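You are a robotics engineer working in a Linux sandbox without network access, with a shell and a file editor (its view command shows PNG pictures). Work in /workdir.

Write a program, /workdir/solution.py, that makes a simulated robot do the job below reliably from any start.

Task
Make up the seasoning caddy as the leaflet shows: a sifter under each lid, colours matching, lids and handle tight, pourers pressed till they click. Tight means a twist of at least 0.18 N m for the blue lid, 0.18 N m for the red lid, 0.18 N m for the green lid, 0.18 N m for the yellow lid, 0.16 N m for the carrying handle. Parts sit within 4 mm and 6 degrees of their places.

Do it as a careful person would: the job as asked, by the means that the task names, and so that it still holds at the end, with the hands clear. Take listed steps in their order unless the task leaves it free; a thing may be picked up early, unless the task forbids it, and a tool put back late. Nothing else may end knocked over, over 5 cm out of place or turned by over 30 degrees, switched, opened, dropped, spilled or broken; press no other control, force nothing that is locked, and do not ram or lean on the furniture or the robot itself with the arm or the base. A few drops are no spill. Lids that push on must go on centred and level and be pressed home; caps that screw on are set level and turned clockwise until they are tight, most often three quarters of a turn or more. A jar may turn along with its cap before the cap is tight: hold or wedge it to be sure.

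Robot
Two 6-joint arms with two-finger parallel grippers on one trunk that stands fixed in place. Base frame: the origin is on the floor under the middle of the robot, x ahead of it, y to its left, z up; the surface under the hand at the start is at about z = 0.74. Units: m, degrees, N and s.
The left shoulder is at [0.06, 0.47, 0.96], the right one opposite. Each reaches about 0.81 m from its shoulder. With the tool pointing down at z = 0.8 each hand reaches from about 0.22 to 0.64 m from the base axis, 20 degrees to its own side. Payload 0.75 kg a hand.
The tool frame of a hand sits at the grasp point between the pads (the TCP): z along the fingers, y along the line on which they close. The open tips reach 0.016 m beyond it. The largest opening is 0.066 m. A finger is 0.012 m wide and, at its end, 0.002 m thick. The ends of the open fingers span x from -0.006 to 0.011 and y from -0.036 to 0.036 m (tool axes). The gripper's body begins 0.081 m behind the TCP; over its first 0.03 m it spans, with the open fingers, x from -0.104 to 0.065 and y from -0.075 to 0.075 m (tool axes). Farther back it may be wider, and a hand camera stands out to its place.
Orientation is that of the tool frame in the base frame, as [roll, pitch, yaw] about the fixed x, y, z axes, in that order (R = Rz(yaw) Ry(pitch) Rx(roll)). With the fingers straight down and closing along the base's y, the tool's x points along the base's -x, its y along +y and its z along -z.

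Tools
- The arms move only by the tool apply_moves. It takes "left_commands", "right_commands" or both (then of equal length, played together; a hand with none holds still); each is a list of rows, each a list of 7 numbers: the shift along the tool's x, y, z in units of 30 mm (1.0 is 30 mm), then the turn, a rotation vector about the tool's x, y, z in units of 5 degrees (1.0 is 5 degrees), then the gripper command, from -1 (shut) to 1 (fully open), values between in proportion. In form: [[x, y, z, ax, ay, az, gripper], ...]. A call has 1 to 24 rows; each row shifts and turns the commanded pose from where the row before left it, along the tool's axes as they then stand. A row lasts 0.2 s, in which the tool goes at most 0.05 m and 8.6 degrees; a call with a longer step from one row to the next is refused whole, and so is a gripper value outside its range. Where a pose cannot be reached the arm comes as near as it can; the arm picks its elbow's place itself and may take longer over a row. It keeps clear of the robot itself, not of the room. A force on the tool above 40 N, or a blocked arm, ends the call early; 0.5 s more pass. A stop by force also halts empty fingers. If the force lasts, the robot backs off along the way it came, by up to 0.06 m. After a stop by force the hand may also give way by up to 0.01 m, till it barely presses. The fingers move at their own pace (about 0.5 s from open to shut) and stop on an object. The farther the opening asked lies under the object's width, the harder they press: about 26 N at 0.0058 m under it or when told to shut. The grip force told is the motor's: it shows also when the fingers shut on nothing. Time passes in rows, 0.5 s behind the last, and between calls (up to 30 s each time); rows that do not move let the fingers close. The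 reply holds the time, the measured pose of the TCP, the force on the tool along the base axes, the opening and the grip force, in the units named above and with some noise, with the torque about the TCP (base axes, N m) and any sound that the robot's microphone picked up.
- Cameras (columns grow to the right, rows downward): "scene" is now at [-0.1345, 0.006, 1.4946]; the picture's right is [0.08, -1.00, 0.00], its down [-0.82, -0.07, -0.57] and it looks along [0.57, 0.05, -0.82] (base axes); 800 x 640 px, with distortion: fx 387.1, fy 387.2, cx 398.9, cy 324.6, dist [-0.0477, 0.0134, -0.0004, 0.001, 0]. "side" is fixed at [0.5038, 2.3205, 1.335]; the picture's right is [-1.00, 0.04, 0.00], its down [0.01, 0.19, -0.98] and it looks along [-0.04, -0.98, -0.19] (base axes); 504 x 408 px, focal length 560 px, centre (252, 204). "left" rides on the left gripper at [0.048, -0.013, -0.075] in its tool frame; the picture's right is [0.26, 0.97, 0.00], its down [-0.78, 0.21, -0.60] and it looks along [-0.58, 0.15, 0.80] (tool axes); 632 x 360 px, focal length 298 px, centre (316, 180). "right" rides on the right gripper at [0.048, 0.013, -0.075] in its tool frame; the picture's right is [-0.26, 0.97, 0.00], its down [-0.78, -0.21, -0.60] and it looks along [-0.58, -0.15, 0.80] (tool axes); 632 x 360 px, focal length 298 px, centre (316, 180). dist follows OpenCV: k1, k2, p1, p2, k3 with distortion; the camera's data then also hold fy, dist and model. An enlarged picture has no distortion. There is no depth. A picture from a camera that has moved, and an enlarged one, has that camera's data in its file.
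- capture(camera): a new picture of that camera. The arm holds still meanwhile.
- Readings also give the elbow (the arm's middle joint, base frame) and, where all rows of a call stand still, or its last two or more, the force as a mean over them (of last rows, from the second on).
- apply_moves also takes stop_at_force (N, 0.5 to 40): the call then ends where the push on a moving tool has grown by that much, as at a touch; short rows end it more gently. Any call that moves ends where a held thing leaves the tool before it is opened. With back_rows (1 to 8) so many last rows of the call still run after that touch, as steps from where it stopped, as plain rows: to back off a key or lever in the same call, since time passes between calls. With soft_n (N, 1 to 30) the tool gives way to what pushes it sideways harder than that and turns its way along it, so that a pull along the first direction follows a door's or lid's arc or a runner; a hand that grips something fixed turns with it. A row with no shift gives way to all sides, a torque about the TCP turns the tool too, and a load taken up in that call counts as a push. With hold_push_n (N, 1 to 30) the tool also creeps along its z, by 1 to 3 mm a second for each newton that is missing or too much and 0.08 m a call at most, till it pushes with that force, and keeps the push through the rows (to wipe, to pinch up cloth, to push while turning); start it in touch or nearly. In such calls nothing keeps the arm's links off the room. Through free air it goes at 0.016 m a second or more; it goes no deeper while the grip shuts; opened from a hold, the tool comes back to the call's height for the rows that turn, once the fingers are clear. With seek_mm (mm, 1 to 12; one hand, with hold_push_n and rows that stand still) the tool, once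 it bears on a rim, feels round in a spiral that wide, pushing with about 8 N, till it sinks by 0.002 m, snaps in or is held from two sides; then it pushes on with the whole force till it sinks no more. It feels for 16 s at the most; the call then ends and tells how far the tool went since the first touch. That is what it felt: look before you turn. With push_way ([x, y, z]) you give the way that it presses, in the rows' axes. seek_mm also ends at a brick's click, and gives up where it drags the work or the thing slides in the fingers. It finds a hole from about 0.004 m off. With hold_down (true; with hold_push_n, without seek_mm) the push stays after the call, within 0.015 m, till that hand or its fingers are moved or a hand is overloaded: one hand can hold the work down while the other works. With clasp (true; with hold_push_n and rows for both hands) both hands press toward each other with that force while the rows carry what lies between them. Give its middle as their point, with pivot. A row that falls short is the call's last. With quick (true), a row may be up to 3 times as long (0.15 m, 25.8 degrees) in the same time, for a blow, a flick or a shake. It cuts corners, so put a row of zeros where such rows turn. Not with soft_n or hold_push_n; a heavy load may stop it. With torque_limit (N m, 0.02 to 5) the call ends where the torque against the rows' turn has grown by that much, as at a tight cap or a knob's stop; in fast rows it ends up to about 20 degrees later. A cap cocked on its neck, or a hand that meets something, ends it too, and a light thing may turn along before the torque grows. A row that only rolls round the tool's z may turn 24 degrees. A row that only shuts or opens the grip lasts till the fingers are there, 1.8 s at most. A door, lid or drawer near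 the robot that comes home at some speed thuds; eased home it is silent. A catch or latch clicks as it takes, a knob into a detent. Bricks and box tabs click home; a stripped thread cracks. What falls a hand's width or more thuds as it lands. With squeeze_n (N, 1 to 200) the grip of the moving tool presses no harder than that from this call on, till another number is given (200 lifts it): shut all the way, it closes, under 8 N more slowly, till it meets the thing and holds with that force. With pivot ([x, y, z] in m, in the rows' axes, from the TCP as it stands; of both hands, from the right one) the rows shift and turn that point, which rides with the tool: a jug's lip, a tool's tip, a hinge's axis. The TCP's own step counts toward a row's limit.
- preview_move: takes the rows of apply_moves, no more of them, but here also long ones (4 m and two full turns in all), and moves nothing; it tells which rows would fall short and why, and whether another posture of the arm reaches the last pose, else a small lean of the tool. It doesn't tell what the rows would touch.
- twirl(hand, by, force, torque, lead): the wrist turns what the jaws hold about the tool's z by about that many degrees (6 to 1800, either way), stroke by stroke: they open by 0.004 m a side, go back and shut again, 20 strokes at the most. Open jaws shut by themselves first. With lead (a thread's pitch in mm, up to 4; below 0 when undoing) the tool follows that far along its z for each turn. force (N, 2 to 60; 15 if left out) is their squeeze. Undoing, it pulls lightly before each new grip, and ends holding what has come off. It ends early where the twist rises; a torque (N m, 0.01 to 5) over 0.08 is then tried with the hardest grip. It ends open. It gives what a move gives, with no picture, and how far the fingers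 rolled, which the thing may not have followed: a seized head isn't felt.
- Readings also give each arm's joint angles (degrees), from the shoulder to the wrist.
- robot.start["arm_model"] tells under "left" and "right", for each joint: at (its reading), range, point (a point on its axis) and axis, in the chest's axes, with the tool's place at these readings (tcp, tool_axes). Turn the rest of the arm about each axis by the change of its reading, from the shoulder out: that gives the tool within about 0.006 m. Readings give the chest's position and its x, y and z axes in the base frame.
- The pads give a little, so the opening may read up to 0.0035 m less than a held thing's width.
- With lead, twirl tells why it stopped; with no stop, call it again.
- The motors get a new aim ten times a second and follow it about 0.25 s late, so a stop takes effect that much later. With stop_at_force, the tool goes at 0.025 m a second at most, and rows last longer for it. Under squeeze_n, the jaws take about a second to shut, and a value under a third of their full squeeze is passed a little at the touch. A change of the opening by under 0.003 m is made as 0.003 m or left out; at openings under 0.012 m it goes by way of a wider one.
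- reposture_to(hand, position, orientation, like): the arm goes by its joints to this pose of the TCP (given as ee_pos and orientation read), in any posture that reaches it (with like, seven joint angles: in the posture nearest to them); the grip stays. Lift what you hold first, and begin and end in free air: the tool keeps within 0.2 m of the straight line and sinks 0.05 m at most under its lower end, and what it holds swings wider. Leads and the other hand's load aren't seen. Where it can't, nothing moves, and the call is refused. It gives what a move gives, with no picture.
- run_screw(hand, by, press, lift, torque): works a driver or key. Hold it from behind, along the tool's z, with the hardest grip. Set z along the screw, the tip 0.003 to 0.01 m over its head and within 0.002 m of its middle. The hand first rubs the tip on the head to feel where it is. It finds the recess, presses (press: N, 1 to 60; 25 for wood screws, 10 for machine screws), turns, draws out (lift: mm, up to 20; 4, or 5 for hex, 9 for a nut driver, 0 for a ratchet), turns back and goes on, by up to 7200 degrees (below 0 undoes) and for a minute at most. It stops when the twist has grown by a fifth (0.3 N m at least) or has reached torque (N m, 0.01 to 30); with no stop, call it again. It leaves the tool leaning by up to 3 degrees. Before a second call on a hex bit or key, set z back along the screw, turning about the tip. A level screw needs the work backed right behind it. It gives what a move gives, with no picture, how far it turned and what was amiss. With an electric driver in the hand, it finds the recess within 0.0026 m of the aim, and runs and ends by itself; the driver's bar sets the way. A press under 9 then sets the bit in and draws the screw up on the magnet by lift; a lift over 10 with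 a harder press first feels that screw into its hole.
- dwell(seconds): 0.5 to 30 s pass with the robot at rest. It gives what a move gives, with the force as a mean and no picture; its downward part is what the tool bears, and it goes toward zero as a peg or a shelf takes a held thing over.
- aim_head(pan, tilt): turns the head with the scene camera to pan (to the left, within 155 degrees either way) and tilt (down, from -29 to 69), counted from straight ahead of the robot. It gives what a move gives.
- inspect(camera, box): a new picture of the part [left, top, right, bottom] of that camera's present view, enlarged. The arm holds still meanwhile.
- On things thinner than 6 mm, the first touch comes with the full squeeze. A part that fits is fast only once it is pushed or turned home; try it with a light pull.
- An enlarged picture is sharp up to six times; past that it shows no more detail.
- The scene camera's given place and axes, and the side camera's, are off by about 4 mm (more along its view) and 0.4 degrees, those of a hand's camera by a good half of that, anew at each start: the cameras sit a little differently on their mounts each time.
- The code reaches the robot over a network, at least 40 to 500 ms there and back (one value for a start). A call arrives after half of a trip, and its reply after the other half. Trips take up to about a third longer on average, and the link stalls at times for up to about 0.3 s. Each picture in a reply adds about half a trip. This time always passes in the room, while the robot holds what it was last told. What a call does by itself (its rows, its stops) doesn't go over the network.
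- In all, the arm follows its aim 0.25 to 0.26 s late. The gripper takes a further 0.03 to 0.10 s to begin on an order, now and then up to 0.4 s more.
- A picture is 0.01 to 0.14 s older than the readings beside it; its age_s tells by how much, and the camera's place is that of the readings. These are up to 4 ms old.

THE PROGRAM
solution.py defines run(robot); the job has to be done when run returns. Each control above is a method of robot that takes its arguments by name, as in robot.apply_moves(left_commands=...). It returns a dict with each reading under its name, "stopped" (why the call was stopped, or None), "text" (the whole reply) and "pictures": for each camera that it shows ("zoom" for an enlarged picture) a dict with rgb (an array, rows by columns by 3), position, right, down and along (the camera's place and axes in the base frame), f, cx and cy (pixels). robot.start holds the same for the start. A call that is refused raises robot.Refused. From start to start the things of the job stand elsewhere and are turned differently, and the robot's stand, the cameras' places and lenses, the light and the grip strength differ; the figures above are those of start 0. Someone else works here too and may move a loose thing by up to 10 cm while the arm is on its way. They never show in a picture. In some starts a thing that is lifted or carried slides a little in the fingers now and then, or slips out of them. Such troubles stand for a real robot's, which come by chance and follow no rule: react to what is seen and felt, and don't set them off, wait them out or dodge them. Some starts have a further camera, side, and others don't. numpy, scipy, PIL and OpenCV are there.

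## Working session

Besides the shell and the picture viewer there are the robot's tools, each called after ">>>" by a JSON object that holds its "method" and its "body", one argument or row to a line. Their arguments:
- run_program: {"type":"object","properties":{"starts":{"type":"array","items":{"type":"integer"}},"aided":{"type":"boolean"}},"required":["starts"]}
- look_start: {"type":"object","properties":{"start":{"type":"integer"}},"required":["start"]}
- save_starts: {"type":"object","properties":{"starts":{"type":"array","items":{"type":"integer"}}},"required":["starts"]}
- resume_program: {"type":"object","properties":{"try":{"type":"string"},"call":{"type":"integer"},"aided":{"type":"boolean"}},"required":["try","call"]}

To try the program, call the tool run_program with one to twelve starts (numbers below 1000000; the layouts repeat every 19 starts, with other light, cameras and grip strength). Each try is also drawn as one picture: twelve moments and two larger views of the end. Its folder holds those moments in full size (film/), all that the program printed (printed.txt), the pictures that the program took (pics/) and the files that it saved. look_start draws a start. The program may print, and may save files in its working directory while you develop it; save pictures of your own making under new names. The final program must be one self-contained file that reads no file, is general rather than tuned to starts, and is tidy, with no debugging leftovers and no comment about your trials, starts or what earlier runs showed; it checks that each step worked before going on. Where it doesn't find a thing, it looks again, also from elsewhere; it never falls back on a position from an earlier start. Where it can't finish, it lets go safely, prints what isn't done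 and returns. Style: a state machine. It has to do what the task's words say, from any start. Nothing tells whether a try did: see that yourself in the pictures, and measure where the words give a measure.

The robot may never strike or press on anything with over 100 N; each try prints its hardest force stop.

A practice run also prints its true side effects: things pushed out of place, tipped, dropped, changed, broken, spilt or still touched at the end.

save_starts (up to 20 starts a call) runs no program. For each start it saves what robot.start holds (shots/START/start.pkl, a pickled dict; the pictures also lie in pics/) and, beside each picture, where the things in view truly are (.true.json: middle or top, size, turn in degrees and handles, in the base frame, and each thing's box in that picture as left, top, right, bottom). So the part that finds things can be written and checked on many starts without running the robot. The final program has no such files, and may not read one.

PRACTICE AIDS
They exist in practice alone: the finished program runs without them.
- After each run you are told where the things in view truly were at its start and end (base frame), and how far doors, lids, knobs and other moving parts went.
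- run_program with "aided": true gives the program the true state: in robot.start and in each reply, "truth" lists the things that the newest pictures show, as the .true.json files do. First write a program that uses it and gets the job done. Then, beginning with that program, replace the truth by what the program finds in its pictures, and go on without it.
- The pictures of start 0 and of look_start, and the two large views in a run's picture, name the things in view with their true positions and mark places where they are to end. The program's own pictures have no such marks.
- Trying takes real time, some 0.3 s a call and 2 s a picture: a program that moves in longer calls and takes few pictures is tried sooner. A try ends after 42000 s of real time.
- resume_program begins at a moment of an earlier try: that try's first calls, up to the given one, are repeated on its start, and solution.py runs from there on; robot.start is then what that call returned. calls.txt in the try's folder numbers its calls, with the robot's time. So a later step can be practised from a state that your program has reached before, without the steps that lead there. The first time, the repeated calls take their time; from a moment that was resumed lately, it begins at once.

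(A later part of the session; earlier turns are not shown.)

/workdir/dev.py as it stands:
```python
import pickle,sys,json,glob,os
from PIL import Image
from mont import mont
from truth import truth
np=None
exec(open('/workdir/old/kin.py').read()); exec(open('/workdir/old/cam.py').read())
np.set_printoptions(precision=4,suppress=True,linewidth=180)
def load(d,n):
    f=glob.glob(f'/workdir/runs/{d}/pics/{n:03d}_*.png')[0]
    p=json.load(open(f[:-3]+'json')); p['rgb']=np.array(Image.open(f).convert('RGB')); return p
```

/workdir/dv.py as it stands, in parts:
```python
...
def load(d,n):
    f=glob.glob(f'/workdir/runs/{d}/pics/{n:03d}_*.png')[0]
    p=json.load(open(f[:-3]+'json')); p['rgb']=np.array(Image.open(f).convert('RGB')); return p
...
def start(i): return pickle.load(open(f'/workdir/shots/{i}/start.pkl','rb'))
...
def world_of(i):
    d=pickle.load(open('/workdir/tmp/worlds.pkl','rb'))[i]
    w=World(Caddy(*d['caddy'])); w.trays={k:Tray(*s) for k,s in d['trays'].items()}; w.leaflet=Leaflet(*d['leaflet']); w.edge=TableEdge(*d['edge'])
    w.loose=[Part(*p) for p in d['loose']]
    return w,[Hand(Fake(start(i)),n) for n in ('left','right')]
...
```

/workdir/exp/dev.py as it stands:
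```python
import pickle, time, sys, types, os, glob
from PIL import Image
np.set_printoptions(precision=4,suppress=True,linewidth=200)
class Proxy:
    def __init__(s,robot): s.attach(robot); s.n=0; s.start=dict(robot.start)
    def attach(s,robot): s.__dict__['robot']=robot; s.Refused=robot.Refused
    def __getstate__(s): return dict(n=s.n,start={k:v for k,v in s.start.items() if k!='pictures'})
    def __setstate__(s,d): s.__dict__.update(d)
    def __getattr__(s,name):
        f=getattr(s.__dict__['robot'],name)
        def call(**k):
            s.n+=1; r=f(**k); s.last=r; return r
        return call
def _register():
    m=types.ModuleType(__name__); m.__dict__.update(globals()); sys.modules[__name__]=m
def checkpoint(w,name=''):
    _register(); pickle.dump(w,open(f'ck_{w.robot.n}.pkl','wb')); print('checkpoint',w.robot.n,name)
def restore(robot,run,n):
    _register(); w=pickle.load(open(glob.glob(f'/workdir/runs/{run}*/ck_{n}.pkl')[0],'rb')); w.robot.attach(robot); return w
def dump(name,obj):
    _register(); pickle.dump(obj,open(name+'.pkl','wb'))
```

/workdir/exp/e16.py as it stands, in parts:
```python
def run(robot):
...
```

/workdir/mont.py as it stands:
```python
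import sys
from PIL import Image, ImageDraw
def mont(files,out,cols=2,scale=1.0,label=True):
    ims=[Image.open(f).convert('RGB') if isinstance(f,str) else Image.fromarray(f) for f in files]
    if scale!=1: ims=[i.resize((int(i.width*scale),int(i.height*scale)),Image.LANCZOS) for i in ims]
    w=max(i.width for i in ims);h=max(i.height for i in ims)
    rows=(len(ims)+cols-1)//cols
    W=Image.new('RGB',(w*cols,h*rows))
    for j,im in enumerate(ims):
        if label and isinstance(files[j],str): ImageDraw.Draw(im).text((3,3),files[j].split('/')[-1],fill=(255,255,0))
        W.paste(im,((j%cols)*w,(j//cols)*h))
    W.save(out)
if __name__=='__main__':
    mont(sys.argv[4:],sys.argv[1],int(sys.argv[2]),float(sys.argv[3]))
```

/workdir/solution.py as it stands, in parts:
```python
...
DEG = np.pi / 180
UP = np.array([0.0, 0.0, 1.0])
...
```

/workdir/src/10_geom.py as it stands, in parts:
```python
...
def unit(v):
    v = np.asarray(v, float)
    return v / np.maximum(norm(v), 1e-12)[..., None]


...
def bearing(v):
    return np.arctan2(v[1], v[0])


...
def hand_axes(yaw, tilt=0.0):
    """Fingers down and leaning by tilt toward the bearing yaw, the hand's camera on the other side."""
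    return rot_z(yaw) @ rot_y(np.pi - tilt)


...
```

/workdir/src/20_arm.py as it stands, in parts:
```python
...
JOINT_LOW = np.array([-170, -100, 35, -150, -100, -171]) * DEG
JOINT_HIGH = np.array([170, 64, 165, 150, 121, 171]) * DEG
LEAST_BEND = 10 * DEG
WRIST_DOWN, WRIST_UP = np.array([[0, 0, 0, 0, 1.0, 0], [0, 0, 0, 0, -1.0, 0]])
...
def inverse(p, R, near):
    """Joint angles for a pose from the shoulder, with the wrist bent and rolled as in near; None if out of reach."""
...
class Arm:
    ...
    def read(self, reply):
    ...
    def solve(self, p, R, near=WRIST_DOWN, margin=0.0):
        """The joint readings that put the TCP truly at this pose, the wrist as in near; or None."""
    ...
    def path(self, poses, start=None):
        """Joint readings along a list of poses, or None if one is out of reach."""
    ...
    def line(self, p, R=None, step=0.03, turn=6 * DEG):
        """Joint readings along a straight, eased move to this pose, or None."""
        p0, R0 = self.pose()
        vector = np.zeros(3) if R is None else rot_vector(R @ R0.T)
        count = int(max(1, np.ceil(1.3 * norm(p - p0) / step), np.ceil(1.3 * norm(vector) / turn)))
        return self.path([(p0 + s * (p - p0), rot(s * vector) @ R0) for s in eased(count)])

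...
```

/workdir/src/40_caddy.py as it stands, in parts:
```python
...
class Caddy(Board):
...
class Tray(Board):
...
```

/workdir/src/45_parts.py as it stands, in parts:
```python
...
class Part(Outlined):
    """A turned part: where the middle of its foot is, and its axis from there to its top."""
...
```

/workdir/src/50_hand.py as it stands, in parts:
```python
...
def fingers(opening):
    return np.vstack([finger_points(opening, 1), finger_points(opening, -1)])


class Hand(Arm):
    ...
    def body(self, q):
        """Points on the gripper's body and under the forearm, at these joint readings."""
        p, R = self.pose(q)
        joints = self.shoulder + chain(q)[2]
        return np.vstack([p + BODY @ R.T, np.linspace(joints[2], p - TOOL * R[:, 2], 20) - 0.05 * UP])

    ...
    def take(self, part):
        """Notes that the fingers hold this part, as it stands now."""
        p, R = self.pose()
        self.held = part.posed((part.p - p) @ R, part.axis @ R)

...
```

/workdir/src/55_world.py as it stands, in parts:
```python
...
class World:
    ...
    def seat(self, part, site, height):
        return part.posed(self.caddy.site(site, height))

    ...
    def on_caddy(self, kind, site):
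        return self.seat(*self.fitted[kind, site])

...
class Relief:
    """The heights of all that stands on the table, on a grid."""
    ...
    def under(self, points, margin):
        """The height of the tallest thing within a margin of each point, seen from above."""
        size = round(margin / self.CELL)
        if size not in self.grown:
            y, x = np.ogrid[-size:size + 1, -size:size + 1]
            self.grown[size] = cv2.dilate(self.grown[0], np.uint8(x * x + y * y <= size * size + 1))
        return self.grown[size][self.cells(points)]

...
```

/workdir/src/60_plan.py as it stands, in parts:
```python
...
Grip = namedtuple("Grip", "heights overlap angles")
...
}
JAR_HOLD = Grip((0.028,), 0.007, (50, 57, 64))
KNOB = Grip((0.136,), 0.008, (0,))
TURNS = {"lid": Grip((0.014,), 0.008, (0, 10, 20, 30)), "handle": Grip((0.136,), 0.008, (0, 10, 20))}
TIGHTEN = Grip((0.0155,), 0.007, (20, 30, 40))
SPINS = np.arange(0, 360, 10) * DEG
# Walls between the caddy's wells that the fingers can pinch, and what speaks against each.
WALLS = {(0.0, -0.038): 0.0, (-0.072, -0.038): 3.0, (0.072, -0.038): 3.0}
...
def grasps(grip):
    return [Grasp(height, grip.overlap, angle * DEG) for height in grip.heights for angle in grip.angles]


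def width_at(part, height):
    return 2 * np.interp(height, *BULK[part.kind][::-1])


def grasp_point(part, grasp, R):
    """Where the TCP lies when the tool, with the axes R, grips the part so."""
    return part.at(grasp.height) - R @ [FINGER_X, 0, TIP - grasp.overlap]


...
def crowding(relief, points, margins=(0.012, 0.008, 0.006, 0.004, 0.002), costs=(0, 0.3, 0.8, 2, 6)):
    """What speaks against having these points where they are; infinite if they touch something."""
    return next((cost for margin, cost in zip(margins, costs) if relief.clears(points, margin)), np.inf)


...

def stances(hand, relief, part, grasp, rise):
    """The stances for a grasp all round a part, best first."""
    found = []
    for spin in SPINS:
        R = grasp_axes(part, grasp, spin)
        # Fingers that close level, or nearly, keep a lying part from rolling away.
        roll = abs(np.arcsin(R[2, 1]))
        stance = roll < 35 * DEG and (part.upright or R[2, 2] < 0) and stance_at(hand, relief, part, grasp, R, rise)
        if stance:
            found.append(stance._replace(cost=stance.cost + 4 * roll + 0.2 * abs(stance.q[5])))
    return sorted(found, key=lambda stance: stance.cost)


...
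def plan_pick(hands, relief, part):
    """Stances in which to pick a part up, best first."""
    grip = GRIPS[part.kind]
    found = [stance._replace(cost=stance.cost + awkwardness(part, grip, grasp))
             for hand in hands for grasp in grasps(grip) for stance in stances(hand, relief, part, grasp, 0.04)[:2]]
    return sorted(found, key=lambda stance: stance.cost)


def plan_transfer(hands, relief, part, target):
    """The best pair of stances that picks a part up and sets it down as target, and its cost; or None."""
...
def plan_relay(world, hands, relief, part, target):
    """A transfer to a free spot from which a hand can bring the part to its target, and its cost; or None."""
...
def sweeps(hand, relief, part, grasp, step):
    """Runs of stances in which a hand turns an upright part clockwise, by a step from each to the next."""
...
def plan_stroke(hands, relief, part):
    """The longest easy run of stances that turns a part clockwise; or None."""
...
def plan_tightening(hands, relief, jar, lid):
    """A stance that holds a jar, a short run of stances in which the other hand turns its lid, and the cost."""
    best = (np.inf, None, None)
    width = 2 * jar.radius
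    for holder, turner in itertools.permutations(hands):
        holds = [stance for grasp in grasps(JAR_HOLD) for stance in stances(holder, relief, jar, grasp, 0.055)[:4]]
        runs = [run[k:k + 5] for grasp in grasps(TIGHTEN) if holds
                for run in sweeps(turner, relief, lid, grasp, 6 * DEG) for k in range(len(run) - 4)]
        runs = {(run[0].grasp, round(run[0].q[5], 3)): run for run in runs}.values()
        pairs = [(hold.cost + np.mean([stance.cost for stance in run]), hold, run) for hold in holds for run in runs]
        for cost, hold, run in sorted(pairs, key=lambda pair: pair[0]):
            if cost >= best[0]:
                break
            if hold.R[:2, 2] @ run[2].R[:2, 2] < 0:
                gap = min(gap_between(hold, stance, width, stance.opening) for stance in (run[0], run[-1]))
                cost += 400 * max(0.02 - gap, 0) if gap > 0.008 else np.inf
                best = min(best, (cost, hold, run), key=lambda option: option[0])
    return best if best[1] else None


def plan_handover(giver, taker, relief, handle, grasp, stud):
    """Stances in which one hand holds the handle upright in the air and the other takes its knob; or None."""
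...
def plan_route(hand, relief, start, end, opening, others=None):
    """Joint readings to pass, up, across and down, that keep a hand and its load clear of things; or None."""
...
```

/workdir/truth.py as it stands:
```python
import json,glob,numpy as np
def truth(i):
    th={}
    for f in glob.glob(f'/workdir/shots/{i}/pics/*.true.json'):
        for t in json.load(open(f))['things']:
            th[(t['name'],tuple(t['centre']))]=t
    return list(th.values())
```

View /workdir/tmp/a.png

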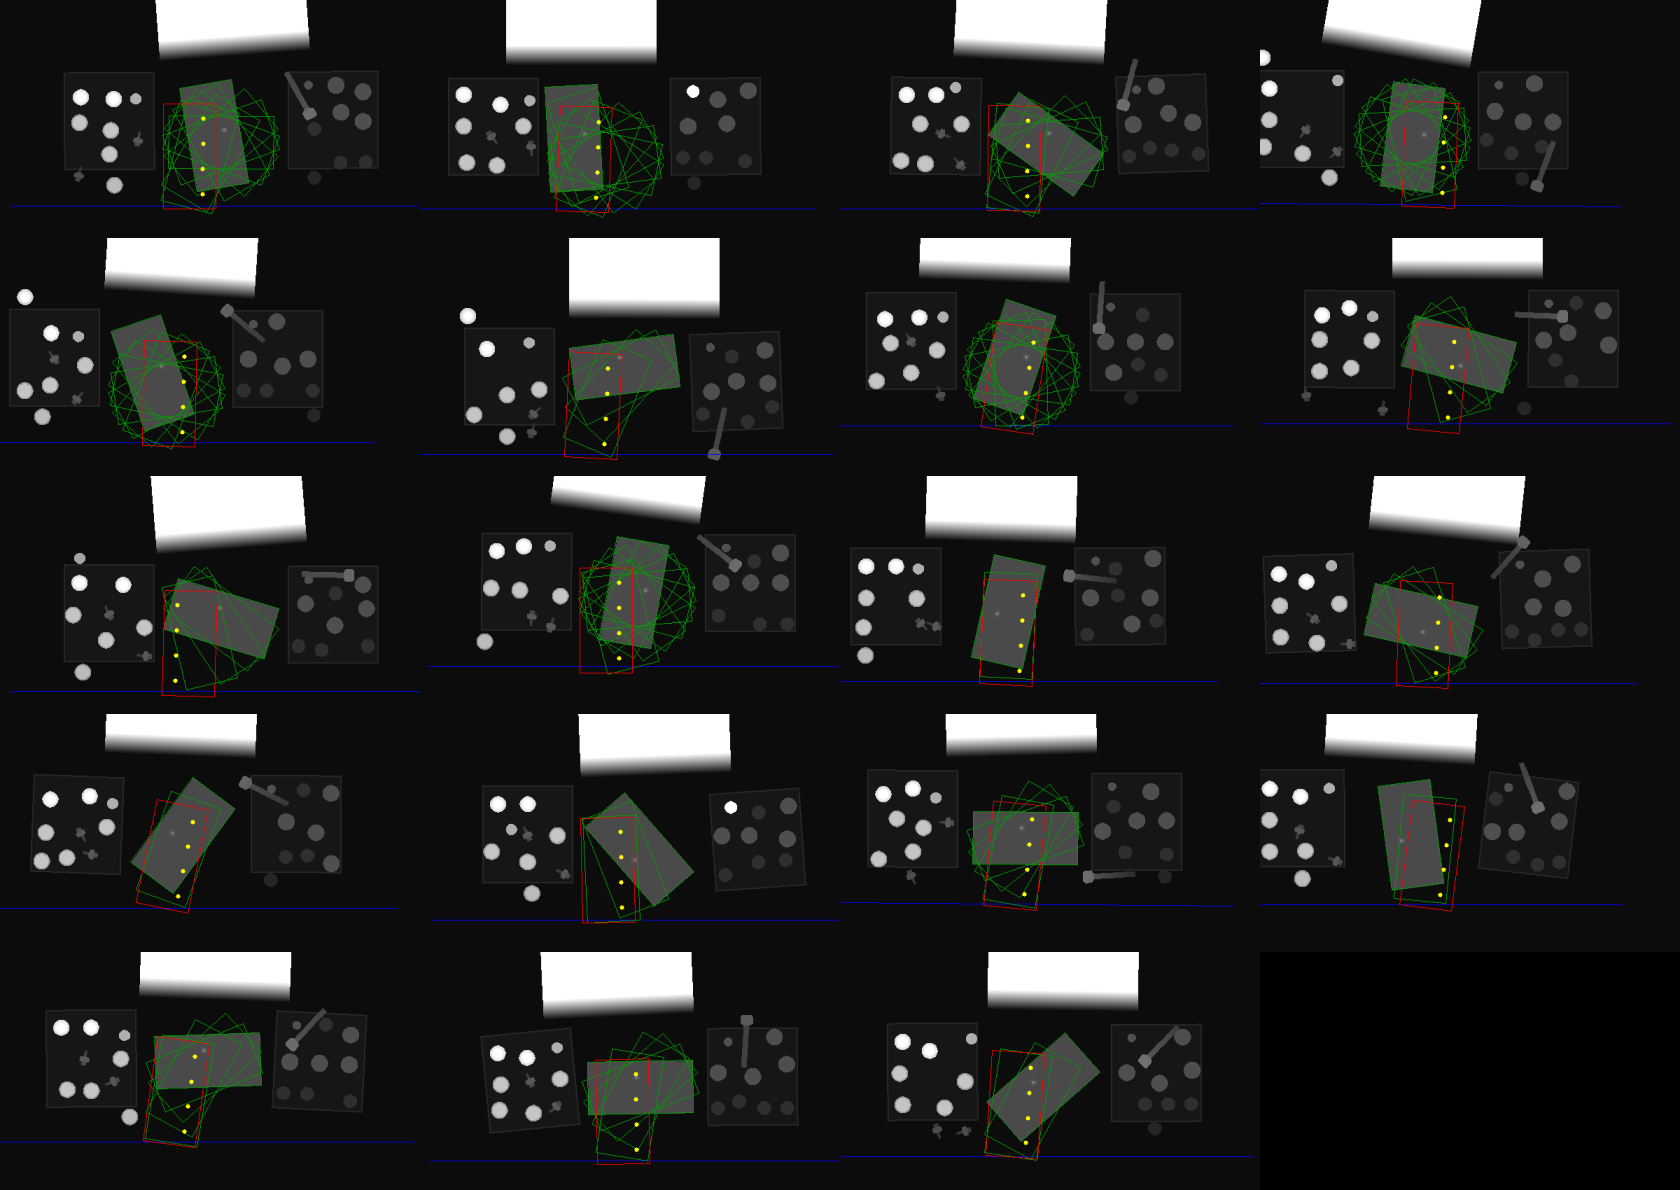

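```bash
cd /workdir && cat > t8.py <<'EOF'
from dv import *
SL=pickle.load(open('tmp/slid.pkl','rb'))
H={'jar':0,'sifter':.064,'lid':.0536,'cruet':0,'pourer':.0937,'holder':0,'handle':.015}
def d(s): return '%s%d/%.0f'%(s.hand.name[0],round(s.grasp.angle/DEG),s.cost)
def route(w,hand,part,a,b,tgt,others):
    rel=Relief(w,[part]); hand.q=a.q; hand.take(part)
    r=plan_route(hand,rel,hand.solve(a.p+.03*UP,a.R,a.q),hand.solve(b.p+.03*UP,b.R,b.q),width_at(part,a.grasp.height),others); hand.held=None
    return '' if r else '!ROUTE'
for i in map(int,sys.argv[1:]):
    w,hands=world_of(i); w.caddy=Caddy(*SL[i]); t0=time.time(); line=[]
    for p,site in ASSEMBLY:
        t1=time.time()
        tgt=w.seat(p,site,H[p.kind]+(.006 if p.kind in('lid','pourer') else 0)); opts=[l for l in w.loose if (l.kind,l.colour)==(p.kind,p.colour)]
        if p.kind=='handle':
            part=opts[0]; rel=Relief(w,[part]); picks=plan_pick(hands,rel,part); s='handle '
            tgt=w.seat(p,site,.025)
            t=plan_transfer(hands,rel,part,tgt); s+='direct:'+(d(t[1])+'>'+d(t[2]) if t else '-')
            seen=set()
            for pk in picks:
                if (pk.hand,pk.grasp) in seen: continue
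                seen.add((pk.hand,pk.grasp)); other=[h for h in hands if h is not pk.hand][0]
                ho=plan_handover(pk.hand,other,rel,part,pk.grasp,tgt.p)
                s+=' [%s h%d %s]'%(d(pk),pk.grasp.height*1e3,'ho %.1f'%ho[0] if ho else '-')
                if ho or len(seen)>3: break
            w.loose.remove(part); w.fit(p,site,.025); rel=Relief(w,[('handle',site)]); run=plan_stroke(hands,rel,tgt)
            s+=' stroke %s x%d'%(d(run[0]),len(run)) if run else ' !STROKE'
            line.append(s+' %.0fs'%(time.time()-t1)); continue
        best=None
        for part in opts:
            rel=Relief(w,[part]); t=plan_transfer(hands,rel,part,tgt)
            if t and (best is None or t[0]<best[0][0]): best=(t,part)
        s=p.kind[0]+site[0]+':'
        if best:
            t,part=best; s+=d(t[1])+'>%.0f'%t[2].cost+route(w,t[1].hand,part,t[1],t[2],tgt,None)
        else:
            for part in opts:
                rel=Relief(w,[part]); r=plan_relay(w,hands,rel,part,tgt)
                if r: break
            s+='RELAY %s %.0f'%(d(r[1]),r[0]) if r else '!NONE'
        w.loose.remove(part); w.fit(p,site,H[p.kind])
        if p.kind=='lid':
            rel=Relief(w,[('lid',site),('jar',site),('sifter',site)]); run=plan_stroke(hands,rel,tgt); s+=' S%sx%d'%(d(run[0]),len(run)) if run else ' !STROKE'
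            tt=plan_tightening(hands,rel,w.on_caddy('jar',site),w.on_caddy('lid',site)); s+=' T%s,%s=%.0f'%(d(tt[1]),d(tt[2][0]),tt[0]) if tt else ' !TIGHT'
        line.append(s)
    print(i,' '.join(line),'%.0fs'%(time.time()-t0),flush=True)
EOF
(timeout 550 python3 t8.py 0 1 2 3 4 > tmp/o1.txt 2>&1 &) ; timeout 550 python3 t8.py 5 6 7 8 9 > tmp/o2.txt 2>&1; sleep 5; cat tmp/o1.txt tmp/o2.txt
```

```text
0 jb:l0/0>0 jr:l0/0>0 jg:l10/0>0 jy:l20/1>0 sb:r0/0>1 sr:r0/0>1 sg:r10/1>1 sy:r30/2>1 lb:r0/0>0 Sl0/0x34 Tr64/1,l30/0=4 lr:r0/0>0 Sl0/1x34 Tr64/2,l20/1=6 lg:r10/1>0 Sl10/1x19 Tr64/2,l20/1=6 ly:r30/2>0 Sl30/0x12 Tr64/2,l40/1=5 cb:l0/0>0 co:l10/0>0 pb:l75/2>0 po:l55/2>0 hs:l0/0>0 handle direct:r-75/2>r-75/1 [r-90/1 h95 ho 1.1] stroke l0/0 x33 1s 12s
1 jb:l0/0>0 jr:l0/0>0 jg:l0/0>0 jy:l0/0>0 sb:r10/0>1 sr:r20/1>1 sg:r30/2>1 sy:r-35/2>2 lb:r10/0>0 Sl0/0x33 Tr64/1,l30/0=4 lr:r20/1>0 Sl0/0x34 Tr64/2,l40/2=6 lg:r30/2>0 Sl0/1x34 Tr64/2,l40/1=6 ly:r40/2>0 Sl0/0x34 !TIGHT cb:l0/0>0 co:l0/0>0 pb:l45/2>0 po:l45/0>0 hs:l0/0>0 handle direct:r60/1>r60/0 [r90/1 h95 ho 1.3] stroke l0/0 x34 1s 15s
2 jb:l0/0>0 jr:l0/0>0 jg:l0/0>0 jy:l10/0>0 sb:r0/0>1 sr:r10/0>1 sg:r20/1>1 sy:r30/2>1 lb:r0/0>1 Sl0/0x34 Tr64/0,l30/0=4 lr:r10/1>0 Sl0/1x34 Tr64/2,l20/1=6 lg:r20/1>0 Sl0/1x34 Tr64/2,l20/1=6 ly:r40/2>0 Sl20/0x16 Tr64/4,l30/0=7 cb:l0/0>0 co:l0/0>0 pb:l45/0>0 po:l55/1>0 hs:l0/0>0 handle direct:- stroke l0/1 x34 1s 15s
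3 jb:l0/0>0 jr:l0/0>0 jg:l0/0>0 jy:l10/0>0 sb:r10/0>1 sr:r20/1>1 sg:r30/2>1 sy:r-35/5>2 lb:r10/0>0 Sl0/0x33 Tr64/1,l30/0=4 lr:r20/1>0 Sl0/1x34 Tr64/2,l20/1=6 lg:r30/2>0 Sl0/1x34 Tr64/2,l20/1=6 ly:r40/2>0 Sl30/0x16 !TIGHT cb:l20/1>0 co:l0/0>0 pb:l45/1>0 po:l45/1>0 hs:l0/0>0 handle direct:r60/3>r60/0 [r90/1 h95 ho 1.3] stroke l0/1 x34 1s 15s
4 jb:l0/0>0 jr:l0/0>0 jg:l0/0>0 jy:l10/1>0 sb:r10/0>1 sr:r20/1>1 sg:r30/2>1 sy:r40/4>1 lb:r10/0>0 Sl0/0x33 Tr64/1,l30/0=4 lr:r20/1>0 Sl0/1x34 Tr64/2,l30/1=6 lg:r30/2>0 Sl0/1x34 Tr64/2,l40/1=6 ly:r40/2>0 Sl30/1x17 !TIGHT cb:l0/0>0 co:l10/1>0 pb:l55/1>0 po:l55/0>0 hs:l0/0>0 handle direct:- [r120/9 h95 ho 1.4] stroke l0/1 x34 1s 14s
5 jb:l0/0>0 jr:l0/0>0 jg:l0/0>0 jy:l0/0>0 sb:r0/0>1 sr:r10/1>1 sg:r20/1>1 sy:r30/2>1 lb:r0/0>0 Sl0/0x34 Tr64/1,l30/0=4 lr:r10/1>0 Sl0/1x34 Tr64/2,l20/1=6 lg:r20/1>0 Sl0/1x33 Tr64/2,l20/1=6 ly:r30/2>0 Sl0/1x34 Tr64/1,l20/1=5 cb:l0/0>0 co:l0/0>0 pb:l75/1>1 po:l55/1>0 hs:l0/0>0 handle direct:r60/1>r60/0 [r90/0 h95 ho 1.1] stroke l0/0 x33 1s 13s
6 jb:l0/0>0 jr:l0/0>0 jg:l10/0>0 jy:l20/1>0 sb:r10/0>0 sr:r20/1>1 sg:r30/2>1 sy:r-35/3>2 lb:r10/0>0 Sl0/1x34 Tr64/1,l30/0=4 lr:r20/1>0 Sl0/0x33 Tr64/2,l30/1=6 lg:r30/1>0 Sl0/1x34 Tr64/2,l30/1=6 ly:r40/2>0 Sl30/0x11 !TIGHT cb:l0/0>0 co:l10/0>0 pb:l55/3>0 po:l75/1>1 hs:l0/0>0 handle direct:r60/2>r60/0 [r60/2 h95 -] [r-60/2 h95 -] [r75/7 h95 ho 2.7] stroke l0/0 x34 2s 15s
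7 jb:l0/0>0 jr:l0/0>0 jg:l10/0>0 jy:l20/1>0 sb:r10/0>0 sr:r20/1>1 sg:r30/2>1 sy:r-35/3>2 lb:r10/1>0 Sl0/1x34 Tr64/1,l30/0=4 lr:r20/1>0 Sl0/0x33 Tr64/2,l20/1=6 lg:r30/2>0 Sl10/0x17 Tr64/2,l20/1=6 ly:r40/2>0 Sl30/1x11 !TIGHT cb:l10/0>0 co:l10/0>0 pb:l55/0>0 po:l45/1>0 hs:l10/0>0 handle direct:r60/3>r60/0 [r90/3 h95 ho 1.1] stroke l0/0 x34 1s 14s
8 jb:l0/0>0 jr:l0/0>0 jg:l0/0>0 jy:l0/0>0 sb:r-35/2>2 sr:r30/2>1 sg:r20/1>1 sy:r10/1>1 lb:r40/2>0 Sl0/0x34 !TIGHT lr:r30/2>0 Sl0/1x34 Tl64/2,r40/1=6 lg:r20/1>0 Sl0/1x34 !TIGHT ly:r10/0>0 Sl0/1x34 Tr64/0,l30/0=4 cb:l10/0>0 co:l0/0>0 pb:l55/1>0 po:l75/1>0 hs:l0/0>0 handle direct:r90/0>r90/1 [r90/0 h95 ho 1.2] stroke l0/0 x34 1s 14s
9 jb:l0/0>0 jr:l0/0>0 jg:l10/0>0 jy:l20/1>0 sb:r0/0>1 sr:r10/0>1 sg:r20/1>1 sy:r40/8>1 lb:r0/0>0 Sr0/1x34 Tr64/1,l30/0=4 lr:r10/1>0 Sl0/1x34 Tr64/2,l40/1=6 lg:r20/1>0 Sl20/1x16 Tr64/2,l40/1=6 ly:r40/2>0 Sl30/0x10 !TIGHT cb:l10/0>0 co:l10/0>0 pb:l45/1>0 po:l55/1>0 hs:l20/1>0 handle direct:r-60/7>r-60/1 [r60/7 h50 ho 2.8] stroke l0/1 x34 1s 15s
```

```bash
cd /workdir && cat > tmp/t.py <<'EOF'
import sys; sys.path.insert(0,'/workdir')
from dv import *
SL=pickle.load(open('tmp/slid.pkl','rb'))
for i in (1,7,8):
    w,hands=world_of(i); w.caddy=Caddy(*SL[i]); w.loose=[p for p in w.loose if p.kind not in('jar','sifter','lid')]
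    for c in SPICES: w.fit(Part('jar',c),c,0); w.fit(Part('lid',c),c,.0536)
    site='yellow' if i!=8 else 'blue'; rel=Relief(w,[('lid',site),('jar',site)]); jar,lid=w.on_caddy('jar',site),w.on_caddy('lid',site)
    print(i,jar.p)
    for h in hands:
        for g in grasps(JAR_HOLD): print(' hold',h.name,round(g.angle/DEG),[(round(bearing(s.R[:,2])/DEG),round(s.cost,1),round(s.opening*1e3)) for s in stances(h,rel,jar,g,.055)])
        for g in grasps(TIGHTEN): print(' turn',h.name,round(g.angle/DEG),[(round(bearing(r[0].R[:,2])/DEG),round(bearing(r[-1].R[:,2])/DEG)) for r in sweeps(h,rel,lid,g,6*DEG)])
EOF
python3 tmp/t.py; (timeout 550 python3 t8.py 10 11 12 13 14 > tmp/o1.txt 2>&1 &) ; timeout 550 python3 t8.py 15 16 17 18 > tmp/o2.txt 2>&1; sleep 20; cat tmp/o1.txt tmp/o2.txt | tr ' ' '\n' | grep -v '^[jsc][a-z]:[lr][-0-9]*/[0-3]>[0-3]$' | tr '\n' ' '
```

```text
1 [0.4898 0.0865 0.752 ]
 hold left 50 [(-110, np.float64(0.4), 62), (-100, np.float64(0.7), 62), (-90, np.float64(3.0), 57)]
 hold left 57 []
 hold left 64 []
 turn left 20 [(-6, -132), (48, -132), (48, 6)]
 turn left 30 [(-6, -132), (48, -132), (48, 6)]
 turn left 40 [(-6, -30), (-54, -126), (42, -30), (-54, -126), (42, 6)]
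 hold right 50 []
 hold right 57 []
 hold right 64 []
 turn right 20 []
 turn right 30 []
 turn right 40 [(72, 30), (72, 30)]
7 [0.5401 0.0421 0.752 ]
 hold left 50 [(-90, np.float64(2.9), 57)]
 hold left 57 []
 hold left 64 []
 turn left 20 [(-12, -72), (-12, -72)]
 turn left 30 [(-6, -90), (6, -90)]
 turn left 40 [(-6, -36), (-48, -96), (12, -36), (-48, -96), (12, 6)]
 hold right 50 []
 hold right 57 []
 hold right 64 [(70, np.float64(9.0), 53)]
 turn right 20 []
 turn right 30 []
 turn right 40 [(72, 24), (72, 24)]
8 [0.4686 0.0914 0.752 ]
 hold left 50 [(-120, np.float64(0.9), 62), (-110, np.float64(0.9), 62), (-100, np.float64(1.2), 62), (-90, np.float64(3.1), 57)]
 hold left 57 [(-90, np.float64(4.1), 57)]
 hold left 64 []
 turn left 20 [(-6, -150), (66, -150), (66, 6)]
 turn left 30 [(-6, -144), (60, -144), (60, 6)]
 turn left 40 [(-6, -30), (-54, -138), (48, -30), (-54, -138), (48, 6)]
 hold right 50 [(80, np.float64(8.3), 53)]
 hold right 57 []
 hold right 64 []
 turn right 20 []
 turn right 30 []
 turn right 40 [(84, 24), (84, 24)]
10 sy:r-35/5>2 lb:r10/0>0 Sl0/0x33 Tr64/1,l30/0=4 lr:r20/3>0 Sl0/1x34 Tr64/2,l20/1=6 lg:r30/2>0 Sl0/1x34 Tr64/2,l20/1=6 ly:r40/2>0 Sl20/1x17 !TIGHT pb:l65/4>1 po:l55/1>0 hs:l0/0>0 handle direct:- [r105/1 h95 ho 1.0] stroke l0/1 x34 1s 15s 11 lb:r10/0>0 Sl0/0x33 Tr64/1,l30/0=4 lr:r20/1>0 Sl0/1x34 Tr64/2,l20/1=6 lg:r30/2>0 Sl0/1x34 Tr64/2,l20/1=6 ly:r40/2>0 Sl0/0x34 !TIGHT pb:l55/1>0 po:l45/0>0 hs:l0/0>0 handle direct:- stroke l0/0 x34 1s 15s 12 lb:r20/1>0 Sl0/1x34 Tr64/1,l30/0=4 lr:r20/1>0 Sl0/0x33 Tr64/2,l30/1=6 lg:r30/8>0 Sl0/1x34 Tr64/2,l30/1=6 ly:r40/2>0 Sl30/0x12 !TIGHT pb:l55/1>0 po:l45/0>0 hs:l0/0>0 handle direct:- [r105/6 h95 ho 1.0] stroke l0/0 x34 1s 15s 13 lb:r20/1>0 Sl0/0x34 Tr64/1,l30/0=4 lr:r0/0>0 Sl0/1x34 Tr64/2,l30/1=5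 lg:r20/1>0 Sl0/1x33 Tr64/2,l30/1=5 ly:r30/2>0 Sl30/0x12 Tr57/1,l30/1=6 pb:l-55/3>0 po:l90/6>1 hs:l0/0>0 handle direct:r60/1>r60/0 [r90/1 h95 ho 1.2] stroke l0/0 x33 1s 16s 14 sy:r-35/4>2 lb:r10/1>0 Sl0/1x34 Tr64/1,l30/0=4 lr:r20/1>0 Sl0/0x33 Tr64/3,l30/0=6 lg:r30/2>0 Sl0/1x34 Tr64/2,l30/0=6 ly:r40/2>0 Sl30/0x11 !TIGHT pb:l65/1>0 po:l45/1>0 hs:l0/0>0 handle direct:r60/2>r60/0 [r90/1 h95 ho 1.1] stroke l0/0 x34 1s 15s 15 sy:r-35/11>3 lb:r10/1>1 Sl0/1x34 Tr64/1,l30/0=4 lr:r20/5>0 Sl0/0x33 Tr64/2,l30/1=6 lg:r30/2>0 Sl0/1x34 Tr64/2,l30/0=6 ly:r40/2>0 Sl30/0x12 !TIGHT pb:l55/2>0 po:l45/1>0 hs:l0/0>0 handle direct:r-60/2>r-60/0 [r-75/2 h95 ho 1.8] stroke l0/0 x34 1s 14s 16 sy:r-35/4>2 lb:r10/1>0 Sl0/1x34 Tr64/1,l30/0=4 lr:r20/1>0 Sl0/0x33 Tr64/2,l30/1=6 lg:r30/2>0 Sl20/1x18 Tr64/2,l30/1=6 ly:r40/2>0 Sl30/1x11 !TIGHT pb:l45/1>0 po:l75/1>1 hs:l10/0>0 handle direct:r-60/5>r-60/1 [r90/3 h50 ho 0.8] stroke l0/0 x34 1s 14s 17 lb:r0/0>0 Sr0/1x34 Tl64/1,r30/0=4 lr:r0/0>0 Sr0/0x34 Tr64/3,l20/1=6 lg:r0/0>1 Sr0/1x34 Tr64/2,l40/1=6 ly:r20/1>0 Sr30/1x13 Tr64/2,l40/1=5 pb:l65/2>0 po:l55/0>0 hs:l0/0>0 handle direct:- [r90/1 h95 ho 1.1] stroke l0/0 x34 1s 17s 18 lb:r10/1>0 Sl0/0x33 Tr64/1,l30/0=4 lr:r20/1>0 Sl0/0x34 Tr64/2,l30/1=6 lg:r20/1>1 Sl0/1x34 Tr64/2,l30/1=6 ly:r40/2>0 Sl30/0x14 Tr64/2,l40/0=6 pb:l45/1>0 po:l45/2>0 hs:l10/0>0 handle direct:r60/1>r60/0 [r90/0 h95 ho 1.1] stroke l0/1 x34 1s 16s 
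```

```bash
cd /workdir && cat > tmp/t.py <<'EOF'
import sys; sys.path.insert(0,'/workdir')
from dv import *
SL=pickle.load(open('tmp/slid.pkl','rb'))
for i in (1,):
    w,hands=world_of(i); w.caddy=Caddy(*SL[i]); w.loose=[p for p in w.loose if p.kind not in('jar','sifter','lid')]
    for c in SPICES: w.fit(Part('jar',c),c,0); w.fit(Part('lid',c),c,.0536)
    site='yellow' if i!=8 else 'blue'; rel=Relief(w,[('lid',site),('jar',site)]); jar,lid=w.on_caddy('jar',site),w.on_caddy('lid',site)
    print(i,jar.p,hands[1].shoulder)
    h=hands[1]
    for g in grasps(JAR_HOLD):
      for b in range(50,120,10):
        R=hand_axes(b*DEG,g.angle); p=grasp_point(jar,g,R); q=inverse(p-h.shoulder,R,WRIST_DOWN)
        if q is None: print(round(g.angle/DEG),b,None); continue
        B=h.body(q)-.005*UP; bad=B[B[:,2]<=rel.under(B,.01)+.001]
        print(round(g.angle/DEG),b,(q/DEG).round(),len(bad),((bad-p)@R).mean(0) if len(bad) else '',[crowding(rel,p+fingers(.046+gap)@R.T) for gap in (.016,.011,.007)])
EOF
python3 tmp/t.py
```

```text
1 [0.4898 0.0865 0.752 ] [ 0.0599 -0.4701  0.9599]
50 50 [ 53.  58.  62. -13.  10.  15.] 4 [ 0.0158  0.0585 -0.0738] [inf, inf, inf]
50 60 [ 50.  59.  61.  36.  13. -42.] 0  [inf, inf, inf]
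50 70 [ 47.  60.  58.  52.  22. -64.] 0  [inf, inf, inf]
50 80 [ 45.  63.  51.  54.  33. -73.] 0  [inf, inf, 6]
50 90 [ 43.  69.  39.  52.  46. -76.] 0  [0.8, 0.3, 0.3]
50 100 None
50 110 None
57 50 [  53.   58.   68. -133.    4.  135.] 5 [ 0.0066  0.0573 -0.0743] [inf, inf, inf]
57 60 [  50.   58.   67.  101.    9. -106.] 0  [inf, inf, inf]
57 70 [ 47.  60.  63.  84.  19. -97.] 0  [inf, inf, inf]
57 80 [ 44.  63.  57.  74.  31. -93.] 0  [inf, 2, 0.8]
57 90 [ 42.  68.  45.  66.  43. -90.] 0  [0.8, 0.3, 0]
57 100 [ 40.  80.  21.  58.  59. -83.] 0  [0.3, 0, 0]
57 110 None
64 50 [  53.   58.   71. -168.   14.  170.] 6 [-0.0035  0.0585 -0.0748] [inf, inf, inf]
64 60 [  50.   59.   71.  144.   16. -150.] 0  [inf, inf, inf]
64 70 [  46.   60.   67.  113.   23. -125.] 0  [inf, inf, inf]
64 80 [  43.   64.   60.   94.   33. -112.] 0  [2, 0.8, 0.3]
64 90 [  41.   69.   49.   80.   44. -104.] 0  [0.3, 0.3, 0]
64 100 [ 39.  79.  27.  69.  57. -93.] 0  [0, 0, 0]
64 110 None
```

```bash
cd /workdir && python3 -c "
from dv import *
m=start(0)['arm_model']['right']; print(m['range'], m['at'])
"
```

```text
[[-175.0, 175.0], [-104.0, 70.0], [0.0, 0.0], [2.0, 178.0], [-175.0, 175.0], [-105.0, 126.0], [-175.0, 175.0]] [21.47, 4.16, 0.01, 86.82, 0.01, 90.19, 21.26]
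```

```bash
cd /workdir && sed -i 's/JOINT_HIGH = np.array(\[170, 64, 165/JOINT_HIGH = np.array([170, 69, 165/' src/20_arm.py && cat > tmp/t.py <<'EOF'
import sys; sys.path.insert(0,'/workdir')
from dv import *
w,hands=world_of(7); w.loose=[]
for c in SPICES: w.fit(Part('jar',c),c,0); w.fit(Part('lid',c),c,.0536)
base=int(sys.argv[1])
for yaw in (-25,-12,0,12):
  for x in (.37,.405,.44):
    row=[]
    for y in (0.0,.04,.08,.12):
        w.caddy=Caddy(x,y,(base+yaw)*DEG); s=[]
        for site in SPICES[::-1 if base else 1]:
            rel=Relief(w,[('lid',site),('jar',site)]); t=plan_tightening(hands,rel,w.on_caddy('jar',site),w.on_caddy('lid',site))
            s.append('%s%2.0f'%(t[1].hand.name[0],t[0]) if t else ' - ')
        row.append(' '.join(s))
    print(base+yaw,x,' | '.join(row),flush=True)
EOF
(python3 tmp/t.py 180 > tmp/o1.txt &); time python3 tmp/t.py 0; sleep 10; cat tmp/o1.txt
```

```text
-25 0.37 r 4  -  r 8 r 4 | r 4  -  r 8 r 4 | r 4 r15 r14 r 4 | r 4 r14 r14 r 5
-25 0.405 r 4 r14 r 9 r 6 | r 4 r14 r 8 r 4 | r 4 r14 r 8 r 5 | r 4 r14 r 8 r 5
-25 0.44 r 4 r 8 r17  -  | r 4 r 8 r 8 r 9 | r 4  -  r 7 r11 | r 4 r 8 r 7 r 7
-12 0.37 l 4 r 7 r 7 r 4 | r 4 r 7 r 7 r 5 | r 4 r 7 r 7 r 5 | r 4 r 7 r 7 r 5
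-12 0.405 l 4 r 7 r 7 r 8 | r 4 r 7 r 7 r 6 | r 4 r 7 r 6 r 5 | r 4 r 7 r 6 r 5
-12 0.44 l 4 r 7 r 8  -  | r 4 r 7 r 6  -  | r 4 r 6 r 6  -  | r 4 r 6 r 6  - 
0 0.37 l 4 r 6 r 5 r 5 | r 4 r 6 r 5 r 5 | r 4 r 6 r 5 r 5 | r 4 r 5 r 5 r 5
0 0.405 l 4 r 6 r 6 r 6 | r 4 r 6 r 6 r 6 | r 4 r 6 r 6 r 5 | r 4 r 6 r 5 r 7
0 0.44 l 4 r 5 r 5  -  | r 5 r 5 r 5  -  | r 4 r 5 r 5  -  | r 4 r 5 r 5  - 
12 0.37 l 4 r 6 r 6 r 5 | l 4 r 6 r 6 r 5 | r 4 r 6 r 6 r 8 | r 4 r 6 r 5  - 
12 0.405 l 4 r 6 r 5 r 7 | l 4 r 6 r 5 r 8 | r 4 r 6 r 5  -  | r 4 r 6 r 9  - 
12 0.44 l 4 r 6 r 5  -  | l 4 r 6 r 5  -  | r 4 r 6 r 9  -  | r 4 r 6  -   - 
155 0.37 r 4 l 5 l 5  -  | r 4 l 5 l 5 l 5 | l 6 l 5 l 5 l 6 | l 6 l 6 l 5 l 7
155 0.405 r 4 l 6 l 6  -  | r 5 l 6 l 6  -  | l 6 l 5 l 6  -  |  -   -   -   - 
155 0.44 r 5 l 5  -   -  | l 5 l 5 l 6  -  | l 6 l 5 l 8  -  |  -   -   -   - 
168 0.37 r 4 l 6 l 6 l 5 | r 4 l 6 l 6 l 5 | r 4 l 6 l 6 l 6 | r 6 l 6 l 8  - 
168 0.405 r 4 l 6 l 5 l 7 | r 4 l 6 l 5  -  | r 4 l 6 l 7  -  | r 5 l 7  -   - 
168 0.44 r 4 l 6 l 5  -  | r 4 l 6 l 6  -  | r 4 l 6  -   -  | l 6  -   -   - 
180 0.37 r 4 l 6 l 5 l 5 | r 4 l 6 l 5 l 6 | r 4 l 6 l 7  -  | r 4 l 6  -   - 
180 0.405 r 4 l 6 l 6 l 6 | r 4 l 6 l 6  -  | r 4 l 6 l11  -  | r 4 l 9  -   - 
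180 0.44 r 4 l 5 l 5  -  | r 4 l 5 l 8  -  | r 4 l 7  -   -  | r 4  -   -   - 
192 0.37 r 4 l 7 l 7 l 4 | r 4 l 7 l 7 l 6 | r 4 l 9 l13  -  | r 4 l15  -   - 
192 0.405 r 4 l 7 l 7 l 8 | r 4 l 7 l10  -  | r 4 l 7  -   -  | r 4 l13  -   - 
192 0.44 r 4 l 7 l 8  -  | r 4 l 7 l15  -  | r 4 l 9  -   -  | r 4  -   -   - 
real	3m26.343s
user	3m23.272s
sys	0m1.419s
```

```bash
cd /workdir && cat > tmp/t.py <<'EOF'
import sys; sys.path.insert(0,'/workdir')
from dv import *
import dv
w,hands=world_of(7); w.loose=[]; w.trays={'left':Tray(.5,.5,0),'right':Tray(.5,-.4,0)}
for c in SPICES: w.fit(Part('jar',c),c,0); w.fit(Part('lid',c),c,.0536)
base=int(sys.argv[1])
for yaw in (-90,-70,-50,50,70):
    row=[]
    x=.31+abs(np.cos(yaw*DEG))*.108+abs(np.sin(yaw*DEG))*.038+.025
    for y in (-0.03,.02,.07,.12):
        w.caddy=Caddy(x,y,(base+yaw)*DEG); s=[]
        for site in SPICES[::-1 if base else 1]:
            rel=Relief(w,[('lid',site),('jar',site)]); t=plan_tightening(hands,rel,w.on_caddy('jar',site),w.on_caddy('lid',site))
            s.append('%s%2.0f'%(t[1].hand.name[0],t[0]) if t else ' - ')
        row.append(' '.join(s))
    print(base+yaw,'%.3f'%x,' | '.join(row),flush=True)
EOF
(python3 tmp/t.py 180 > tmp/o1.txt &); time python3 tmp/t.py 0; sleep 15; cat tmp/o1.txt
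```

```text
-90 0.373 l 4 r 7 l 5 r 4 | l 4 r 5 l 6 r 4 | l 4 r 8 r 6 r 4 |  -   -  r 6 r 4
-70 0.408 r 4 r 9  -  r 4 | l 5 r 6  -  r 4 | l 5 r 5 r 6 r 4 |  -  r 8 r 5 r 4
-50 0.434 r 4  -   -   -  | r 4 r 7  -  r 4 | r 5 r 7  -  r 4 | r 6 r 6 r 7 r 4
50 0.434 r 5 r 7  -   -  | r 4  -   -   -  | r 4  -   -   -  | r 4  -   -   - 
70 0.408 r 6  -   -  l 4 | r 4  -   -  l 5 | r 4  -   -   -  | r 4  -   -   - 
90 0.373 l 4  -   -  r 4 | l 4  -   -  r 4 |  -   -   -  r 4 |  -   -   -  r 4
110 0.408 l 4  -   -   -  | l 5  -   -  r 4 |  -   -   -  r 4 |  -   -   -  r 4
130 0.434 l 4  -   -   -  | l 5 l10  -   -  |  -  l 8  -  r 7 |  -   -   -   - 
230 0.434 l 5 l 7  -  l 4 | l 4  -   -   -  | r 4  -   -   -  | r 4  -   -   - 
250 0.408 r 5 l 5  -  l 4 | l 4 l 6  -  l 4 | l 5  -   -   -  | r 5  -   -   - 
real	0m56.118s
user	0m55.251s
sys	0m0.467s
```

```bash
cd /workdir && python3 - <<'EOF'
import re
s=open('src/60_plan.py').read()
s=s.replace("JAR_HOLD = Grip((0.028,), 0.007, (50, 57, 64))","JAR_HOLD = Grip((0.027,), 0.007, (50, 57, 64))")
s=s.replace("TIGHTEN = Grip((0.0155,), 0.007, (20, 30, 40))","TIGHTEN = Grip((0.016,), 0.007, (20, 30, 40))")
s=s.replace("SPINS = np.arange(0, 360, 10) * DEG\n","")
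s=s.replace("def stances(hand, relief, part, grasp, rise):","def stances(hand, relief, part, grasp, rise, step=10 * DEG):").replace("for spin in SPINS:","for spin in np.arange(0, 2 * np.pi, step):")
s=s.replace("stances(holder, relief, jar, grasp, 0.055)[:4]","stances(holder, relief, jar, grasp, 0.055, 4 * DEG)[:8]")
s=s.replace("runs = [run[k:k + 5] for grasp in grasps(TIGHTEN) if holds\n                for run in sweeps(turner, relief, lid, grasp, 6 * DEG) for k in range(len(run) - 4)]","runs = [run[k:k + 5] for grasp in grasps(TIGHTEN) if holds\n                for run in sweeps(turner, relief, lid, grasp, 5 * DEG) for k in range(len(run) - 4)]")
s=s.replace("if hold.R[:2, 2] @ run[2].R[:2, 2] < 0:","if unit(hold.R[:2, 2]) @ unit(run[2].R[:2, 2]) < -0.7:")
open('src/60_plan.py','w').write(s)
EOF
cat > tmp/t.py <<'EOF'
import sys; sys.path.insert(0,'/workdir')
from dv import *
w,hands=world_of(7); w.loose=[]; w.trays={'left':Tray(.5,.5,0),'right':Tray(.5,-.4,0)}
for c in SPICES: w.fit(Part('jar',c),c,0); w.fit(Part('lid',c),c,.0536)
base=int(sys.argv[1]); site='blue' if base else 'yellow'
for yaw in ((-20,-15,-10,-5,0,5) if not base else (-5,0,5,10,15)):
    row=[]
    for x in (.39,.405,.42,.435):
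        s=[]
        for y in (0,.03,.06,.09,.12,.15) if not base else (-.03,0,.03,.06,.09,.12):
            w.caddy=Caddy(x,y,(base+yaw)*DEG)
            rel=Relief(w,[('lid',site),('jar',site)]); t=plan_tightening(hands,rel,w.on_caddy('jar',site),w.on_caddy('lid',site))
            s.append('%s%2.0f'%(t[1].hand.name[0],t[0]) if t else ' - ')
        row.append(' '.join(s))
    print('%4d'%(base+yaw),' | '.join(row),flush=True)
EOF
(python3 tmp/t.py 180 > tmp/o1.txt &); time python3 tmp/t.py 0; sleep 5; cat tmp/o1.txt
```

```text
 -20 r 5 r 4 r 4 r 4 r 5 r 5 | r 5 r 4 r 4 r 4 r 4 r 4 | r 6 r 7 r 5 r 5 r 5 r 5 |  -  r 7 r 6 r 5 r 5 r 5
 -15 r 5 r 4 r 4 r 4 r 4 r 4 | r 7 r 5 r 5 r 4 r 4 r 4 | r10 r 8 r 6 r 5 r 5 r 4 |  -  r10 r 9 r 6 r 5 r 5
 -10 r 5 r 5 r 4 r 4 r 4 r 4 | r 9 r 5 r 4 r 4 r 4 r 5 | r10 r 7 r 5 r 4 r 5 r 7 |  -  r10 r 9 r 6 r 6  - 
  -5 r 6 r 5 r 4 r 4 r 4 r 6 | r 6 r 5 r 4 r 4 r 4 r12 | r10 r 7 r 5 r 5 r 7  -  |  -  r 8 r 6 r 7 r14  - 
   0 r 4 r 4 r 4 r 4 r 5  -  | r 5 r 4 r 4 r 5 r 6  -  | r 8 r 6 r 5 r 6  -   -  |  -  r 9 r 7 r14  -   - 
   5 r 4 r 4 r 4 r 5  -   -  | r 4 r 4 r 5 r 6  -   -  | r 7 r 5 r 8  -   -   -  |  -  r 8  -   -   -   - 
 175 l 4 l 4 l 4 l 9  -   -  | l 4 l 4 l 6  -   -   -  | l 5 l 6  -   -   -   -  |  -   -   -   -   -   - 
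 180 l 4 l 4 l 5 l10  -   -  | l 4 l 5 l 9  -   -   -  | l 6 l 8  -   -   -   -  | l 9  -   -   -   -   - 
 185 l 5 l 6 l 9  -   -   -  | l 5 l 6 l 8  -   -   -  | l 7 l10  -   -   -   -  | l 8  -   -   -   -   - 
 190 l 5 l 5 l 7  -   -   -  | l 5 l 9 l 8  -   -   -  | l 7 l10  -   -   -   -  | l10  -   -   -   -   - 
 195 l 4 l 4 l 5  -   -   -  | l 5 l 7 l 6  -   -   -  | l 8 l10  -   -   -   -  | l10  -   -   -   -   - 
real	1m32.151s
user	1m30.919s
sys	0m0.943s
```

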